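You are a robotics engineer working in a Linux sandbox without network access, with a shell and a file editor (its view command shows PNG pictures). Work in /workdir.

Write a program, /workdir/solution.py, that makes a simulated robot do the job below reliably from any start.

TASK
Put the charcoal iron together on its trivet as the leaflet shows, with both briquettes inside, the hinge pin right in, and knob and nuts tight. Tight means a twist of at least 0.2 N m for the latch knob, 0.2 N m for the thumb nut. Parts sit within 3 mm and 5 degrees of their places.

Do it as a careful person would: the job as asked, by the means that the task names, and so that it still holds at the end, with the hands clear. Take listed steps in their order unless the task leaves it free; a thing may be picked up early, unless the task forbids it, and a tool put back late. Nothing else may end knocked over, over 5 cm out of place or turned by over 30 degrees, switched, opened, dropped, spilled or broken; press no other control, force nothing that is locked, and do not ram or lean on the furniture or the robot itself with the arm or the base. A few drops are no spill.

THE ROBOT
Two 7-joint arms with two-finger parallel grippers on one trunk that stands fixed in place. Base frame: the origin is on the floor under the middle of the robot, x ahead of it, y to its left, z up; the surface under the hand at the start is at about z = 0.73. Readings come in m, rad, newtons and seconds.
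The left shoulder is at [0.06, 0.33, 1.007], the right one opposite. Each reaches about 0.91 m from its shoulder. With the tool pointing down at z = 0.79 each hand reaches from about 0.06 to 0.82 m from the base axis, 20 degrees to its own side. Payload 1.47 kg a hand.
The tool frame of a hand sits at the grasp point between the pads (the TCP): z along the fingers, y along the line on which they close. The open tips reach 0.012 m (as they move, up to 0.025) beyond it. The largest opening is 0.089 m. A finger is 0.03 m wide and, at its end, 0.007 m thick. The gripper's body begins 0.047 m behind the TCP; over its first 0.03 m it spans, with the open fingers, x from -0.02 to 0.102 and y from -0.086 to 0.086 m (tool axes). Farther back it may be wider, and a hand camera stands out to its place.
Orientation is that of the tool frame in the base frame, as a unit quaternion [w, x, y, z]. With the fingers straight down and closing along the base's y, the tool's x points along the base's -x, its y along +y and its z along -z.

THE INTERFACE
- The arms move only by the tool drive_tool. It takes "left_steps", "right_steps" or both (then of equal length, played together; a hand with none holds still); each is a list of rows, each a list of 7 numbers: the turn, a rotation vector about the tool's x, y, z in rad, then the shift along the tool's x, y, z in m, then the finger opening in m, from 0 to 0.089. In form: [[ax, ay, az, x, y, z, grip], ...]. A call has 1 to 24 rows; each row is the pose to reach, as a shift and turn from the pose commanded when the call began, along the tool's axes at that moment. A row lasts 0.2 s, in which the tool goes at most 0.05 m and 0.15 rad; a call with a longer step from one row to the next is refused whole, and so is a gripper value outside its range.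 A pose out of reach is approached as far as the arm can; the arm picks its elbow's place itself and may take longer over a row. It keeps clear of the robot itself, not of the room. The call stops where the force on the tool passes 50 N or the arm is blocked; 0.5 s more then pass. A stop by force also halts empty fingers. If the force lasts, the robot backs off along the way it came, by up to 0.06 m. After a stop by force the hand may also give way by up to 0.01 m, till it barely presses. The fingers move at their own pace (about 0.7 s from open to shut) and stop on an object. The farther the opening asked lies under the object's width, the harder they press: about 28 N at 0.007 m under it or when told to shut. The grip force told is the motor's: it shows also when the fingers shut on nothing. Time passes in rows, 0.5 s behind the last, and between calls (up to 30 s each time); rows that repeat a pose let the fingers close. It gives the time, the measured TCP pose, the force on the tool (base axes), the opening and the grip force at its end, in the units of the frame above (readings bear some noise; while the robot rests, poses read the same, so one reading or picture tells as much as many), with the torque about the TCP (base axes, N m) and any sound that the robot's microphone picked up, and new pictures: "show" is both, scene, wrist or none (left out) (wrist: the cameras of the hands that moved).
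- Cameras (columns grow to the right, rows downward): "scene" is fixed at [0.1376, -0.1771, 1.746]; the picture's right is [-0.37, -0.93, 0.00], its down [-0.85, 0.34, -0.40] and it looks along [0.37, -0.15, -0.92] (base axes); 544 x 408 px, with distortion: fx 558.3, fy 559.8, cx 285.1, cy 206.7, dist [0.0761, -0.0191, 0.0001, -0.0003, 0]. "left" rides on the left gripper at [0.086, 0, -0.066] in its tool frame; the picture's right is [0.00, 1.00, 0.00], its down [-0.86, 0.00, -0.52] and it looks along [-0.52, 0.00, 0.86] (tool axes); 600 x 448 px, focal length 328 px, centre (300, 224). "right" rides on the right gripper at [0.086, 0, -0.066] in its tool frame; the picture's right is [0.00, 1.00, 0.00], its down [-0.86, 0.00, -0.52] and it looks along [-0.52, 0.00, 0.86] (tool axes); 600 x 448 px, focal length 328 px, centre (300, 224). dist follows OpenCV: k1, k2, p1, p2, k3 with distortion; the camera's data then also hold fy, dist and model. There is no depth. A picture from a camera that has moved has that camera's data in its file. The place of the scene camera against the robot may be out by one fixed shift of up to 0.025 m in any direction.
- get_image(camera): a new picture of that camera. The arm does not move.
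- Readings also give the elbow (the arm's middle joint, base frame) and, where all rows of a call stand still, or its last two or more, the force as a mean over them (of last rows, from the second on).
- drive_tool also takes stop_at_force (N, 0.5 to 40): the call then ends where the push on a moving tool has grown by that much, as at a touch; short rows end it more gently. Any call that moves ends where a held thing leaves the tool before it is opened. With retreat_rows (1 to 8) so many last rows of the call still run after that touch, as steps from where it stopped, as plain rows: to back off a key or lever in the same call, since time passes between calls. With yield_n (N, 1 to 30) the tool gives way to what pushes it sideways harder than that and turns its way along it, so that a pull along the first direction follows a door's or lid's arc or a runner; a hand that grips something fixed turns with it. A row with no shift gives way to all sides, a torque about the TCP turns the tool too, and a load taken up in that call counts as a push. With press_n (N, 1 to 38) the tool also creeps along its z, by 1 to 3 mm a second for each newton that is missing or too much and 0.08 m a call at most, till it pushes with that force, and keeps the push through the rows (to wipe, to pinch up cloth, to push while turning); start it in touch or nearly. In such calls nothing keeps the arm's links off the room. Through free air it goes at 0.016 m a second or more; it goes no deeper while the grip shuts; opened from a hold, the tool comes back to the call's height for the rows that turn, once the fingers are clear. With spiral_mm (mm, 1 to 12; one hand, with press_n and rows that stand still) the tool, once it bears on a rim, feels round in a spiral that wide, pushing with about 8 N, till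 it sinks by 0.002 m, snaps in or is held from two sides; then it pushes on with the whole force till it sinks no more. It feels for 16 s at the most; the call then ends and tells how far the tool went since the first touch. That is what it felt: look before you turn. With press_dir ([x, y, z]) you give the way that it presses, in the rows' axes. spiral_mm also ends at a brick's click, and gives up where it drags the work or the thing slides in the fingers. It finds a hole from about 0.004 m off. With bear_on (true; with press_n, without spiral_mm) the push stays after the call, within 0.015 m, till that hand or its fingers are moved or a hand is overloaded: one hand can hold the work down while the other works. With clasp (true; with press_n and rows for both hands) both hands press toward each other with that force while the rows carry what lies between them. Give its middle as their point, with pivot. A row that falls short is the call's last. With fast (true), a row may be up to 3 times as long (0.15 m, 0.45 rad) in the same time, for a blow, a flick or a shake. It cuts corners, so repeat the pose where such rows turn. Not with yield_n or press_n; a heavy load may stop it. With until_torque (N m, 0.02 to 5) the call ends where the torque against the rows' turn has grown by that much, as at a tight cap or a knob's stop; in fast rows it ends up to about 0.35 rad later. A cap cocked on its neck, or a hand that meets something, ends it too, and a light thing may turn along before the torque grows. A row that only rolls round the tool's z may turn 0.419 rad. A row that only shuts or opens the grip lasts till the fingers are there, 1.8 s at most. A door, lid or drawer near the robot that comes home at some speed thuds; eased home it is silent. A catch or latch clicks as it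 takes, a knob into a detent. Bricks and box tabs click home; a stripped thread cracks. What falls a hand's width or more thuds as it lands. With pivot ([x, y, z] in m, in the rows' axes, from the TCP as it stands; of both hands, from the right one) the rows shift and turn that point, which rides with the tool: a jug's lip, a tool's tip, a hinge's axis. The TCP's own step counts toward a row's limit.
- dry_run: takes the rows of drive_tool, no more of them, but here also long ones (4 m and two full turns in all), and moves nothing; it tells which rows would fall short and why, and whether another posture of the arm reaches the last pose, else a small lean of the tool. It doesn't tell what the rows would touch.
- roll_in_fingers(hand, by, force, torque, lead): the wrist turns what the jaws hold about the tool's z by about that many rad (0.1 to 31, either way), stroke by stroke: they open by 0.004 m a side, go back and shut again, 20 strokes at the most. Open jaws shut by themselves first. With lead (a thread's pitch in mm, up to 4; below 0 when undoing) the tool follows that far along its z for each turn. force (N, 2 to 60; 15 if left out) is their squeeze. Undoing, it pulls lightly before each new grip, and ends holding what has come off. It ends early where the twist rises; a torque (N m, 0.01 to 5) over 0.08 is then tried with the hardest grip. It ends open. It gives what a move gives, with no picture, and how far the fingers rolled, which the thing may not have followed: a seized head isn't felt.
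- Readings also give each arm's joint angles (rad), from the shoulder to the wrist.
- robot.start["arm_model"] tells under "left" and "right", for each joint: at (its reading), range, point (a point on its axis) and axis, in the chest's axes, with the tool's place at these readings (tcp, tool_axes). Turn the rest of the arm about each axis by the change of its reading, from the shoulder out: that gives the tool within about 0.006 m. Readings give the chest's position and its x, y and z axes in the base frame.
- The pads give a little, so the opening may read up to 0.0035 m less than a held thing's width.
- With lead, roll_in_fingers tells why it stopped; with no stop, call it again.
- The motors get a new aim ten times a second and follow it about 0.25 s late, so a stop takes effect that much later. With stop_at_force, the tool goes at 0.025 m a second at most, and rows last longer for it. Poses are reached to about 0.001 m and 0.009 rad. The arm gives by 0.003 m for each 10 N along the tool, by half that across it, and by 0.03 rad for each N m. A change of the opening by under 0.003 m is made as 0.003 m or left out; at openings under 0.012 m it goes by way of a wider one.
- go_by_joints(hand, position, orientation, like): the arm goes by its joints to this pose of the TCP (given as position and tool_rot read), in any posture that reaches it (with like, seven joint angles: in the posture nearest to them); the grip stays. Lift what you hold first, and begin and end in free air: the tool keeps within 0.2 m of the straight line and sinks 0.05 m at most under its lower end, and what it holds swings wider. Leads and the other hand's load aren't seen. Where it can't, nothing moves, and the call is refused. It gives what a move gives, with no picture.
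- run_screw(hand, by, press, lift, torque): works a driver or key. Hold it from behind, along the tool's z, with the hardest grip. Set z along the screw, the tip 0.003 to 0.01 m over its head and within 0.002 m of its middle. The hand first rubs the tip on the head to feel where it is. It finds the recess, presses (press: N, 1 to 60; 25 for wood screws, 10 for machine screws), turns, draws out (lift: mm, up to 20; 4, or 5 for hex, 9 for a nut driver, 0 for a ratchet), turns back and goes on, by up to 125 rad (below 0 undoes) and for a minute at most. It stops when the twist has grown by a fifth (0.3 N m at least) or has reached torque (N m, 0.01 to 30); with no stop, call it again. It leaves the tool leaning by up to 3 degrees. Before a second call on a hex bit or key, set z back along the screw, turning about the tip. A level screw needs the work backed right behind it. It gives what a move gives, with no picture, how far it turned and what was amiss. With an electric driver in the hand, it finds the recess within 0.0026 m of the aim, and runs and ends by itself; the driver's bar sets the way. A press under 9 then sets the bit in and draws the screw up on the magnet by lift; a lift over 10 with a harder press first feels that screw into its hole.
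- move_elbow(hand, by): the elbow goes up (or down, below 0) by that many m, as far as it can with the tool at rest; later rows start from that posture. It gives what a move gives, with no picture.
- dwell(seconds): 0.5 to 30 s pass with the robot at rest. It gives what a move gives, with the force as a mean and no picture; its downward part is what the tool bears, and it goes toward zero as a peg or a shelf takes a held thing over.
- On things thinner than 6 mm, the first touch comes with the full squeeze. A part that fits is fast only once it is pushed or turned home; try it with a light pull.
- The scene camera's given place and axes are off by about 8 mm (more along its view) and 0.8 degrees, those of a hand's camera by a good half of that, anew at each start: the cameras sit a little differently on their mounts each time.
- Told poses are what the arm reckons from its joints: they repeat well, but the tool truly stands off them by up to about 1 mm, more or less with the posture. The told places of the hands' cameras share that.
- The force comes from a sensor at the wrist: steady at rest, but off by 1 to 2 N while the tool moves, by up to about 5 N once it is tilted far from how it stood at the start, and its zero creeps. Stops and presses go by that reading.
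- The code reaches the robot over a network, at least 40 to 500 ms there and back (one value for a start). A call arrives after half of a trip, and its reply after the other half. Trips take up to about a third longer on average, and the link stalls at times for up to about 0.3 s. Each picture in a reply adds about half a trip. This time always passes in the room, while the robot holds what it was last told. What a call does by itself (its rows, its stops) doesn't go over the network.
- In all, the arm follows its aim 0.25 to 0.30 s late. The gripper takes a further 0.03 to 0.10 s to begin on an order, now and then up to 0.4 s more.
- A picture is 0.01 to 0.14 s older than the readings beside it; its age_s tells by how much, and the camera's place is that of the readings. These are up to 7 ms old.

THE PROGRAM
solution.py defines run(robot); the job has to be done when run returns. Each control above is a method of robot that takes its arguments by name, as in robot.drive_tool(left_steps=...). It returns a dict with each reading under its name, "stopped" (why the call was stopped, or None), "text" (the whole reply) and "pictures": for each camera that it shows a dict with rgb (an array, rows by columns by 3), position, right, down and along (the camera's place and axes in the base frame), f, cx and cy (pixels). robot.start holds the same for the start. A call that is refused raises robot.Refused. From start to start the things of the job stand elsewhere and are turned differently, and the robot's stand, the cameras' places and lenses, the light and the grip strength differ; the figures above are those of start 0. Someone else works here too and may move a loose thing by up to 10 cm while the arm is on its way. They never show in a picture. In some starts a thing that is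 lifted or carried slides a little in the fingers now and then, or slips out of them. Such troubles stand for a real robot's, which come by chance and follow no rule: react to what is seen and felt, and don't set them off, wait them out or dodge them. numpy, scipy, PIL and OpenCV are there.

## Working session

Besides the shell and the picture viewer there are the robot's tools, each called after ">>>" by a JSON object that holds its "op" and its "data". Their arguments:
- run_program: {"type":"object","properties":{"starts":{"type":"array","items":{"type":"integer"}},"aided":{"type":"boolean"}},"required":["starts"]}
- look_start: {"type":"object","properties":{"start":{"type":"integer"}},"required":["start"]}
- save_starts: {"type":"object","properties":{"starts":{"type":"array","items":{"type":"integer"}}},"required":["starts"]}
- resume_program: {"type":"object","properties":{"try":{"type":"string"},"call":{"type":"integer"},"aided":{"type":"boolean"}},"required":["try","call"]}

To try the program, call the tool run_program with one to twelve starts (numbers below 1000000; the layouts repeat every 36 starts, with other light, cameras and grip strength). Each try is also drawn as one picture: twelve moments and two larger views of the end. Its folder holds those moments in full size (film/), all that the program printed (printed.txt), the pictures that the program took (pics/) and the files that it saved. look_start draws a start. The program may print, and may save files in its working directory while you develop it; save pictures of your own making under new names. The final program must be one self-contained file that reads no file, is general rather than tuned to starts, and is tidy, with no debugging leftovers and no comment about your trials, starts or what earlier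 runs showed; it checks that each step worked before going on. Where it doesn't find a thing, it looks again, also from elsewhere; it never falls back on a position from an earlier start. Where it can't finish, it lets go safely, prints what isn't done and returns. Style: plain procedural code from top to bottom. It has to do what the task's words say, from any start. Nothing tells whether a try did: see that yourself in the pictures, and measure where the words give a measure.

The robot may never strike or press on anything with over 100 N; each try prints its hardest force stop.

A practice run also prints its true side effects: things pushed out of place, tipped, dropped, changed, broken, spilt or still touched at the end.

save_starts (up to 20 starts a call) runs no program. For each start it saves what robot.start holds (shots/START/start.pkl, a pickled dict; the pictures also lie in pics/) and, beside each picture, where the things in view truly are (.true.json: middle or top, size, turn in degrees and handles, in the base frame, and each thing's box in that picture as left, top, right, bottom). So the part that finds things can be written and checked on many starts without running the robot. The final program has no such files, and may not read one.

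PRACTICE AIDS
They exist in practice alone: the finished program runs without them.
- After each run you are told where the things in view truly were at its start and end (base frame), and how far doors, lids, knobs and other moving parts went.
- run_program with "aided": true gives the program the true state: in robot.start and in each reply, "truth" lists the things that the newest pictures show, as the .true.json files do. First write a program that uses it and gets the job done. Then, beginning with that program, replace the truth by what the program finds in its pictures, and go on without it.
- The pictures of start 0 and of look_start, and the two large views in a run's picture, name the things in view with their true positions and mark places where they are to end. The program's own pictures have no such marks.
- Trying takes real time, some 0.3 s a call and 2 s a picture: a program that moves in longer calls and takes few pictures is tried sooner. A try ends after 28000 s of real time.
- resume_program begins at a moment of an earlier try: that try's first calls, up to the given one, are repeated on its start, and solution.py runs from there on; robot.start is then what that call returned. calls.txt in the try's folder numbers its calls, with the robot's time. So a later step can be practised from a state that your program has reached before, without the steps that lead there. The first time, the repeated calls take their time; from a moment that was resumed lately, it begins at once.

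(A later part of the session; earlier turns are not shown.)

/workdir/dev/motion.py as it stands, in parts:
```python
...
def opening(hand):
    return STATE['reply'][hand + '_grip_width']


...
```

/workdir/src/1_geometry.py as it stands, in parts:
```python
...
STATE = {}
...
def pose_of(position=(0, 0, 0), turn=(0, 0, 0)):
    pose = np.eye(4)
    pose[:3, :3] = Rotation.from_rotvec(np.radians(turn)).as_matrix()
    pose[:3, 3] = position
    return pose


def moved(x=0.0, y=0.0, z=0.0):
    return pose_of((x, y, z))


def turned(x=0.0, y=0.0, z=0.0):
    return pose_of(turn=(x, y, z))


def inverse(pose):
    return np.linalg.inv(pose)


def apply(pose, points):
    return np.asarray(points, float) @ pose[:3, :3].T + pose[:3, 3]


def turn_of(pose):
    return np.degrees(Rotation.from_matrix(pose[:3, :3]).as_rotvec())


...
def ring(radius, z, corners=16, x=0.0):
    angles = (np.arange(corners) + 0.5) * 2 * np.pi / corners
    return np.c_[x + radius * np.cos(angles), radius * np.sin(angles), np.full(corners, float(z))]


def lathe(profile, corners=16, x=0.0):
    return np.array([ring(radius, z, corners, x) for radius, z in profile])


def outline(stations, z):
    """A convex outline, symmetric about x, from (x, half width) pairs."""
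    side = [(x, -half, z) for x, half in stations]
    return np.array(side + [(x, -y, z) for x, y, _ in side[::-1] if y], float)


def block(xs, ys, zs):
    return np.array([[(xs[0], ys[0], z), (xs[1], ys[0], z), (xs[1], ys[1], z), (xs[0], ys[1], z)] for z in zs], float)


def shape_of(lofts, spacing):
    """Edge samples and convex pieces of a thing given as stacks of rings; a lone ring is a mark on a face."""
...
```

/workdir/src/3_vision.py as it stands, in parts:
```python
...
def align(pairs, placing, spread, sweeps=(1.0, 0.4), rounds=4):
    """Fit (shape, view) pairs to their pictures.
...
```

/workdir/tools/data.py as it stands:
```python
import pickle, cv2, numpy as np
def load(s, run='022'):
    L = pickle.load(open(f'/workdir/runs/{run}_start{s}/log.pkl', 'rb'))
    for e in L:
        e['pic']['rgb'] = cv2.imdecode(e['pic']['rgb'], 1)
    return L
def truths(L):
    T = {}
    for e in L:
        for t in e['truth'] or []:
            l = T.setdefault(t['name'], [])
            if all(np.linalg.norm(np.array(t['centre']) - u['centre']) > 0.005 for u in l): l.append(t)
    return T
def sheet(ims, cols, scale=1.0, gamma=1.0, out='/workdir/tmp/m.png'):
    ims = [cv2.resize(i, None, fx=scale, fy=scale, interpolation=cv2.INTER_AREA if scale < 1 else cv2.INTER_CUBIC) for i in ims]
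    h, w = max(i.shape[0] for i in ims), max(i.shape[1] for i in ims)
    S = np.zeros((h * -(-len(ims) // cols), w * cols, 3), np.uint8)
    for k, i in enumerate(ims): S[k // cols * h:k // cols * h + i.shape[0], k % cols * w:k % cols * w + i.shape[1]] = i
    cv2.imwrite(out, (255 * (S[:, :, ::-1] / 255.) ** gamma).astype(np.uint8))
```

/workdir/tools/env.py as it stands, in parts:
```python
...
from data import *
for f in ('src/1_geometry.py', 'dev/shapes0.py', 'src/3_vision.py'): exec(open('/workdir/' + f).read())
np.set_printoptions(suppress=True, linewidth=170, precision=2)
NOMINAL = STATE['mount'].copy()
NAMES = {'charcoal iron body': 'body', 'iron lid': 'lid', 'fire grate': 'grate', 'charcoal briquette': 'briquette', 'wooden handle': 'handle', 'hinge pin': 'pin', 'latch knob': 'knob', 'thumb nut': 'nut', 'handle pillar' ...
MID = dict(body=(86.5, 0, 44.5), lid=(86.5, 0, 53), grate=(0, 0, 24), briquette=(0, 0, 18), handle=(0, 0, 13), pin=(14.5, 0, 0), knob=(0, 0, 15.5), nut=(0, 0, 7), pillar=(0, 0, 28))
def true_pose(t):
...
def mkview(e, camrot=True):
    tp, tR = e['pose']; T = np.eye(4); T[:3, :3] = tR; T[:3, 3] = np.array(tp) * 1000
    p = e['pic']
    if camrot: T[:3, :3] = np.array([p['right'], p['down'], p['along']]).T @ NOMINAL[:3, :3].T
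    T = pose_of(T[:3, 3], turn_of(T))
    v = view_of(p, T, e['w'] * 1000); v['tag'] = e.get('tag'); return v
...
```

```bash
cd /workdir
cat > src/2_shapes.py <<'EOF'


# ------------------------------------------------------------------ the parts and the hand

SOLE = [(0, 44.9), (30, 47.7), (60, 48.2), (92, 46.0), (120, 40.1), (146, 30.6), (170, 18.0), (195, 0)]
MOUTH = [(5, 40.3), (30.3, 42.7), (59.9, 43.2), (91.3, 41.0), (118.6, 35.3), (144, 26.0), (163.1, 16.0)]
GRATE = [(-74, 39.0), (-35, 41.6), (-10, 40.9), (15, 38.7), (42, 32.1), (60, 25.4), (74.4, 18.3)]
SLOTS = [(-63.7, 32.8), (-51.7, 33.8), (-39.7, 33.8), (-27.7, 33.8), (16.3, 30.8), (28.3, 27.8), (40.3, 24.8), (52.3, 20.8)]
RIM, STUD_X, STUD_TOP, HINGE_X, HINGE_Z = 72.0, 171.0, 88.5, -11.0, 75.3
ROD_XS, ROD_TOP, LID_TOP = (25.0, 125.0), 105.5, 11.0


def barrel(radius, ys, z):
    return apply(moved(HINGE_X, 0, z) @ turned(x=-90), lathe([(radius, y) for y in ys]))


def handle_section(x, scale):
    quarters = [(7.9 * a + 6.2 * np.cos(angle), 6.8 * b + 6.2 * np.sin(angle))
                for k, (a, b) in enumerate(((1, 1), (-1, 1), (-1, -1), (1, -1))) for angle in np.radians(90 * k + np.arange(0, 91, 30))]
    return [(x, scale * y, 13 + scale * z) for y, z in quarters]


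FINGER = [block((-14.6, 14.6), (0, 2.15), (-37, 0)), block((-15.7, 15.7), (2.15, 7), (-37, -1)),
          block((-7.9, 7.9), (7, 13.8), (-45, -10.3))]
SHAPES = {
    'body': shape_of([[outline(SOLE, 0.5), outline(SOLE, RIM)], outline(MOUTH, RIM), lathe([(2.85, RIM), (2.85, STUD_TOP)], 12, STUD_X),
                      barrel(8.45, (13.4, 22), HINGE_Z), barrel(8.45, (-22, -13.4), HINGE_Z),
                      *[barrel(3.4, [y], HINGE_Z) for y in (-22, -13.4, 13.4, 22)]], 4),
    'grate': shape_of([[outline(GRATE, 5.4), outline(GRATE, 10.6)], block((-19, 5.7), (-2.5, 2.5), (10.6, 46.7)),
                       *[block((x - 2.6, x + 2.6), (-half, half), [10.6]) for x, half in SLOTS]], 4),
    'briquette': shape_of([lathe([(19.6, 0), (19.6, 36)], 6), ring(4.7, 0, 12), ring(4.7, 36, 12)], 2.5),
    'lid': shape_of([[outline(SOLE, 6.4), outline(SOLE, 10)], ring(3.25, 10.2, 12, STUD_X), barrel(8.4, (-12.6, 12.6), 9.1),
                     block((59.6, 92.2), (-5.7, 5.7), (10, 29)), *[lathe([(2.8, 10), (2.8, 105)], 12, x) for x in ROD_XS]], 4),
    'pin': shape_of([apply(turned(y=90), lathe([(8.7, -18), (8.7, 0)], 6)),
                     apply(turned(y=90), lathe([(2.6, 0), (2.6, 42.6), (0.9, 47.3)], 12))], 1.5),
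    'knob': shape_of([lathe([(9.4, 0), (9.4, 5)]), lathe([(13.4, 5), (13.4, 15)], 6),
                      lathe([(7.8, 16), (6.5, 20), (3.7, 22), (5.8, 26), (4.4, 30.5)])], 1.5),
    'pillar': shape_of([lathe([(9.5, 0), (9.5, 4.3), (6.6, 8.2), (8.2, 28), (6.6, 47.8), (9.5, 51.7), (9.5, 56)]),
                        ring(3.25, 0, 12), ring(3.25, 56, 12)], 2),
    'handle': shape_of([[handle_section(x, scale) for x, scale in ((-66.8, 0.85), (-62.4, 1), (62.4, 1), (66.8, 0.85))],
                        *[ring(3.4, z, 12, x) for x in (-50, 50) for z in (0, 26)]], 2.5),
    'nut': shape_of([lathe([(13, 1.2), (13, 12.8)], 24), ring(3.1, 0, 12), ring(3.1, 14, 12)], 1.5),
    'finger': shape_of(FINGER, 2),
}
GIVEN_MOUNT = moved(86, 0, -66) @ turned(y=-31.12) @ turned(z=90)


def finger_reach(width):
    """How far the finger tips stand beyond the TCP at this opening."""
    return np.sqrt(55 ** 2 - (width / 2 - 9) ** 2) - 30


def finger_poses(width):
    return [turned(z=side) @ moved(0, width / 2, finger_reach(width)) for side in (0, 180)]


def hand_shape(width):
    """What of the hand may stand in its own camera's way."""
    link = np.vstack([block((-19, 19), (3, 44), [-78]), block((-19, 19), (3, 21), [-38])])
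    finger = [block((-16, 16), (0.6, 7.4), (-37, 0.3)), block((-8, 8), (7, 14.3), (-45, -10)), link]
    return shape_of([apply(pose, rings) for pose in finger_poses(width) for rings in finger], 8)
EOF
sed -i "s#'dev/shapes0.py'#'src/2_shapes.py'#; s/^NOMINAL = .*/NOMINAL = GIVEN_MOUNT; STATE['mount'] = NOMINAL.copy()/; s/body=(86.5/body=(87.5/; s/lid=(86.5/lid=(87.5/" tools/env.py
python3 - <<'EOF'
exec(open('/workdir/tools/env.py').read())
B=pickle.load(open('tmp/B.pkl','rb'))
for s in range(12):
    L=load(s); V=[mkview(e) for e in L[:12]]
    STATE['mount']=NOMINAL.copy()
    link = np.vstack([block((-19, 19), (3, 44), [-78]), block((-19, 19), (3, 21), [-38])])
    for v in V: v['hand']=shape_of([apply(p,link) for p in finger_poses(v['width'])],9)
    pairs=[(SHAPES['finger'],v) for v in V for _ in (0,1)]
    F=[p for v in V for p in finger_poses(v['width'])]
    t0=time.time()
    pl=lambda x:[inverse(NOMINAL@pose_of(x[:3],x[3:]))@p for p in F]
    x,b=align(pairs,pl,[3,3,4,.3,.3,.3],sweeps=(1,.4,.15),rounds=6)
    M=NOMINAL@pose_of(x[:3],x[3:]); E=inverse(B[s]['mount'])@M
    err=lambda p:(apply(M@inverse(B[s]['mount']),p)-p)
    print(s,x,'err',E[:3,3],turn_of(E),'tip',err(np.array([0,0,24.])),'+60',err(np.array([0,0,84.])),'%.2f %.1fs'%(np.concatenate(b).mean(),time.time()-t0))
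EOF
```

```text
0 [-1.3  -2.    2.64 -0.05 -0.09  0.18] err [0.08 0.15 0.03] [ 0.11 -0.01  0.09] tip [0.03 0.02 0.12] +60 [0.14 0.06 0.12] 0.50 0.3s
1 [ 0.06 -0.61  7.01 -0.14  0.04  0.02] err [0.05 0.08 0.05] [ 0.06 -0.02  0.03] tip [-0.01  0.    0.09] +60 [0.05 0.   0.09] 0.51 0.2s
2 [-3.54 -0.77 -1.47 -0.22 -0.27  0.17] err [-0.32  0.27  0.05] [ 0.17  0.12 -0.12] tip [ 0.03 -0.01  0.16] +60 [0.22 0.04 0.16] 0.51 0.2s
3 [-0.84 -1.5   1.69 -0.28  0.26 -0.12] err [-0.02  0.01 -0.14] [0.04 0.01 0.02] tip [ 0.13 -0.   -0.06] +60 [ 0.18  0.01 -0.06] 0.60 0.2s
4 [-4.95 -0.85 -5.08 -0.15  0.42  0.03] err [-0.01  0.08 -0.14] [ 0.08 -0.01 -0.03] tip [ 0.13 -0.02 -0.04] +60 [ 0.21 -0.04 -0.04] 0.56 0.2s
5 [ 2.35 -0.72  3.13  0.   -0.05 -0.17] err [0.15 0.12 0.13] [ 0.08 -0.07  0.04] tip [-0.05 -0.01  0.16] +60 [ 0.03 -0.05  0.16] 0.57 0.2s
6 [ 1.11  2.85 -2.48 -0.06  0.29  0.04] err [ 0.19  0.11 -0.02] [ 0.07 -0.07  0.07] tip [0.04 0.01 0.03] +60 [ 0.12 -0.01  0.03] 0.54 0.2s
7 [-0.93  0.87  5.89  0.03  0.2   0.08] err [ 0.03  0.2  -0.07] [ 0.13 -0.02 -0.02] tip [ 0.07 -0.01  0.02] +60 [ 0.2  -0.03  0.02] 0.57 0.2s
8 [ 2.24  2.45 -0.03 -0.04  0.21  0.11] err [-0.06  0.21  0.17] [ 0.14  0.02 -0.02] tip [-0.05 -0.01  0.24] +60 [ 0.09 -0.01  0.24] 0.50 0.2s
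9 [-2.04  0.64 -5.03 -0.12 -0.14  0.48] err [-0.3   0.36 -0.04] [ 0.21  0.1  -0.15] tip [ 0.07 -0.02  0.1 ] +60 [ 0.3  -0.01  0.1 ] 0.46 0.2s
10 [ 0.1  -3.59  3.86  0.05 -0.34  0.43] err [-0.14  0.15  0.12] [ 0.12  0.06 -0.04] tip [-0.   -0.    0.21] +60 [0.13 0.03 0.21] 0.53 0.2s
11 [-1.83 -0.26  5.39  0.11  0.3   0.36] err [-0.08  0.47 -0.12] [0.31 0.06 0.06] tip [0.12 0.01 0.1 ] +60 [0.45 0.09 0.1 ] 0.44 0.2s
```

```bash
cd /workdir && ls && ls src dev tools && wc src/*.py dev/motion.py
```

```text
dev
pics
runs
shots
solution.py
src
start0
tmp
tools
dev:
a1.py
a10.py
a2.py
a3.py
a4.py
a5.py
a6.py
a7.py
a8.py
a9.py
ah.py
base.py
c1.py
dbg.py
e1.py
e2.py
e3.py
e4.py
e5.py
kin.py
motion.py
shapes0.py

src:
1_geometry.py
2_shapes.py
3_vision.py

tools:
bundle.py
calib.py
data.py
env.py
mont.py
rv.py
truths.py
  132   593  5090 src/1_geometry.py
   61   501  3749 src/2_shapes.py
  125   894  7275 src/3_vision.py
  174   815  6711 dev/motion.py
  492  2803 22825 total
```

```bash
cd /workdir && cat src/1_geometry.py src/2_shapes.py
```

```text
"""Puts the charcoal iron together with the right arm and its hand camera.

Lengths are in mm and angles in degrees; a pose is a 4 x 4 matrix.
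"""
import cv2
import numpy as np
from scipy.spatial.transform import Rotation

STATE = {}
UP = np.array([0.0, 0.0, 1.0])


# ------------------------------------------------------------------ geometry

def pose_of(position=(0, 0, 0), turn=(0, 0, 0)):
    pose = np.eye(4)
    pose[:3, :3] = Rotation.from_rotvec(np.radians(turn)).as_matrix()
    pose[:3, 3] = position
    return pose


def moved(x=0.0, y=0.0, z=0.0):
    return pose_of((x, y, z))


def turned(x=0.0, y=0.0, z=0.0):
    return pose_of(turn=(x, y, z))


def inverse(pose):
    return np.linalg.inv(pose)


def apply(pose, points):
    return np.asarray(points, float) @ pose[:3, :3].T + pose[:3, 3]


def turn_of(pose):
    return np.degrees(Rotation.from_matrix(pose[:3, :3]).as_rotvec())


def length(vectors):
    return np.linalg.norm(vectors, axis=-1)


def unit(vectors):
    return vectors / (length(vectors)[..., None] + 1e-12)


def heading(vector):
    return np.degrees(np.arctan2(vector[1], vector[0]))


def wrap(angle, period=360.0):
    return (angle + period / 2) % period - period / 2


def tilt_of(pose):
    return np.degrees(np.arccos(np.clip(pose[2, 2], -1, 1)))


# ------------------------------------------------------------------ shapes

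def ring(radius, z, corners=16, x=0.0):
    angles = (np.arange(corners) + 0.5) * 2 * np.pi / corners
    return np.c_[x + radius * np.cos(angles), radius * np.sin(angles), np.full(corners, float(z))]


def lathe(profile, corners=16, x=0.0):
    return np.array([ring(radius, z, corners, x) for radius, z in profile])


def outline(stations, z):
    """A convex outline, symmetric about x, from (x, half width) pairs."""
    side = [(x, -half, z) for x, half in stations]
    return np.array(side + [(x, -y, z) for x, y, _ in side[::-1] if y], float)


def block(xs, ys, zs):
    return np.array([[(xs[0], ys[0], z), (xs[1], ys[0], z), (xs[1], ys[1], z), (xs[0], ys[1], z)] for z in zs], float)


def shape_of(lofts, spacing):
    """Edge samples and convex pieces of a thing given as stacks of rings; a lone ring is a mark on a face."""
    edges, pieces = [], []
    for rings in lofts:
        rings = np.array(rings, float, ndmin=3)
        onward = np.roll(rings, -1, axis=1)
        axis = unit(np.cross(rings[0], onward[0]).sum(axis=0))
        sides = unit(np.cross(onward[1:] - rings[:-1], rings[1:] - onward[:-1]))
        cap = np.broadcast_to(axis, rings[:1].shape)
        faces = np.concatenate([-cap, sides, cap])
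        edges.append(np.stack([rings, onward, faces[:-1], faces[1:]], axis=2).reshape(-1, 4, 3))
        edges.append(np.stack([rings[:-1], rings[1:], np.roll(sides, 1, axis=1), sides], axis=2).reshape(-1, 4, 3))
        for low, high, normals in zip(rings[:-1], rings[1:], sides):
            if (high[0] - low[0]) @ axis > 0.1:
                normals, anchors = np.vstack([normals, -axis, axis]), np.vstack([low, low[0], high[0]])
                pieces.append((np.c_[normals, -(normals * anchors).sum(axis=1)], np.vstack([low, high])))
    first, last, one, other = np.concatenate(edges).transpose(1, 0, 2)
    counts = np.round(length(last - first) / spacing + 0.3).astype(int)
    owner = np.repeat(np.arange(len(counts)), counts)
    share = np.concatenate([(np.arange(count) + 0.5) / count for count in counts if count])
    return dict(points=first[owner] + share[:, None] * (last - first)[owner], tangents=unit(last - first)[owner],
                one=one[owner], other=other[owner], corners=[corners for _, corners in pieces],
                planes=np.vstack([planes for planes, _ in pieces]),
                starts=np.cumsum([0] + [len(planes) for planes, _ in pieces[:-1]]))


def hidden(shape, points, eye):
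    """Which of the points the shape hides from the eye, all in the shape's frame."""
    normals, offsets = shape['planes'][:, :3], shape['planes'][:, 3]
    outside = points @ normals.T + offsets + 0.15
    rate = unit(eye - points) @ normals.T
    crossing = -outside / np.where(abs(rate) < 1e-9, 1e-9, rate)
    enter = np.maximum.reduceat(np.where(rate <= -1e-9, crossing, 0.0), shape['starts'], axis=1)
    leave = np.minimum.reduceat(np.where(rate > -1e-9, crossing, 1e9), shape['starts'], axis=1)
    return (np.maximum(enter, 0) < leave).any(axis=1)


def visible_edges(shape, eye):
    """Indices of the samples on outlines and creases that an eye in the shape's frame sees."""
    sight = eye - shape['points']
    one, other = (sight * shape['one']).sum(axis=1) > 0, (sight * shape['other']).sum(axis=1) > 0
    crease = (shape['one'] * shape['other']).sum(axis=1) < 0.7
    found = np.flatnonzero((one != other) | (one & crease))
    return found[~hidden(shape, shape['points'][found], eye)]


def distance_to(shape, points):
    """Roughly how far the points lie outside the shape, in its frame."""
    outside = points @ shape['planes'][:, :3].T + shape['planes'][:, 3]
    return np.maximum.reduceat(outside, shape['starts'], axis=1).min(axis=1)


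# ------------------------------------------------------------------ the parts and the hand

SOLE = [(0, 44.9), (30, 47.7), (60, 48.2), (92, 46.0), (120, 40.1), (146, 30.6), (170, 18.0), (195, 0)]
MOUTH = [(5, 40.3), (30.3, 42.7), (59.9, 43.2), (91.3, 41.0), (118.6, 35.3), (144, 26.0), (163.1, 16.0)]
GRATE = [(-74, 39.0), (-35, 41.6), (-10, 40.9), (15, 38.7), (42, 32.1), (60, 25.4), (74.4, 18.3)]
SLOTS = [(-63.7, 32.8), (-51.7, 33.8), (-39.7, 33.8), (-27.7, 33.8), (16.3, 30.8), (28.3, 27.8), (40.3, 24.8), (52.3, 20.8)]
RIM, STUD_X, STUD_TOP, HINGE_X, HINGE_Z = 72.0, 171.0, 88.5, -11.0, 75.3
ROD_XS, ROD_TOP, LID_TOP = (25.0, 125.0), 105.5, 11.0


def barrel(radius, ys, z):
    return apply(moved(HINGE_X, 0, z) @ turned(x=-90), lathe([(radius, y) for y in ys]))


def handle_section(x, scale):
    quarters = [(7.9 * a + 6.2 * np.cos(angle), 6.8 * b + 6.2 * np.sin(angle))
                for k, (a, b) in enumerate(((1, 1), (-1, 1), (-1, -1), (1, -1))) for angle in np.radians(90 * k + np.arange(0, 91, 30))]
    return [(x, scale * y, 13 + scale * z) for y, z in quarters]


FINGER = [block((-14.6, 14.6), (0, 2.15), (-37, 0)), block((-15.7, 15.7), (2.15, 7), (-37, -1)),
          block((-7.9, 7.9), (7, 13.8), (-45, -10.3))]
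SHAPES = {
    'body': shape_of([[outline(SOLE, 0.5), outline(SOLE, RIM)], outline(MOUTH, RIM), lathe([(2.85, RIM), (2.85, STUD_TOP)], 12, STUD_X),
                      barrel(8.45, (13.4, 22), HINGE_Z), barrel(8.45, (-22, -13.4), HINGE_Z),
                      *[barrel(3.4, [y], HINGE_Z) for y in (-22, -13.4, 13.4, 22)]], 4),
    'grate': shape_of([[outline(GRATE, 5.4), outline(GRATE, 10.6)], block((-19, 5.7), (-2.5, 2.5), (10.6, 46.7)),
                       *[block((x - 2.6, x + 2.6), (-half, half), [10.6]) for x, half in SLOTS]], 4),
    'briquette': shape_of([lathe([(19.6, 0), (19.6, 36)], 6), ring(4.7, 0, 12), ring(4.7, 36, 12)], 2.5),
    'lid': shape_of([[outline(SOLE, 6.4), outline(SOLE, 10)], ring(3.25, 10.2, 12, STUD_X), barrel(8.4, (-12.6, 12.6), 9.1),
                     block((59.6, 92.2), (-5.7, 5.7), (10, 29)), *[lathe([(2.8, 10), (2.8, 105)], 12, x) for x in ROD_XS]], 4),
    'pin': shape_of([apply(turned(y=90), lathe([(8.7, -18), (8.7, 0)], 6)),
                     apply(turned(y=90), lathe([(2.6, 0), (2.6, 42.6), (0.9, 47.3)], 12))], 1.5),
    'knob': shape_of([lathe([(9.4, 0), (9.4, 5)]), lathe([(13.4, 5), (13.4, 15)], 6),
                      lathe([(7.8, 16), (6.5, 20), (3.7, 22), (5.8, 26), (4.4, 30.5)])], 1.5),
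    'pillar': shape_of([lathe([(9.5, 0), (9.5, 4.3), (6.6, 8.2), (8.2, 28), (6.6, 47.8), (9.5, 51.7), (9.5, 56)]),
                        ring(3.25, 0, 12), ring(3.25, 56, 12)], 2),
    'handle': shape_of([[handle_section(x, scale) for x, scale in ((-66.8, 0.85), (-62.4, 1), (62.4, 1), (66.8, 0.85))],
                        *[ring(3.4, z, 12, x) for x in (-50, 50) for z in (0, 26)]], 2.5),
    'nut': shape_of([lathe([(13, 1.2), (13, 12.8)], 24), ring(3.1, 0, 12), ring(3.1, 14, 12)], 1.5),
    'finger': shape_of(FINGER, 2),
}
GIVEN_MOUNT = moved(86, 0, -66) @ turned(y=-31.12) @ turned(z=90)


def finger_reach(width):
    """How far the finger tips stand beyond the TCP at this opening."""
    return np.sqrt(55 ** 2 - (width / 2 - 9) ** 2) - 30


def finger_poses(width):
    return [turned(z=side) @ moved(0, width / 2, finger_reach(width)) for side in (0, 180)]


def hand_shape(width):
    """What of the hand may stand in its own camera's way."""
    link = np.vstack([block((-19, 19), (3, 44), [-78]), block((-19, 19), (3, 21), [-38])])
    finger = [block((-16, 16), (0.6, 7.4), (-37, 0.3)), block((-8, 8), (7, 14.3), (-45, -10)), link]
    return shape_of([apply(pose, rings) for pose in finger_poses(width) for rings in finger], 8)
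```

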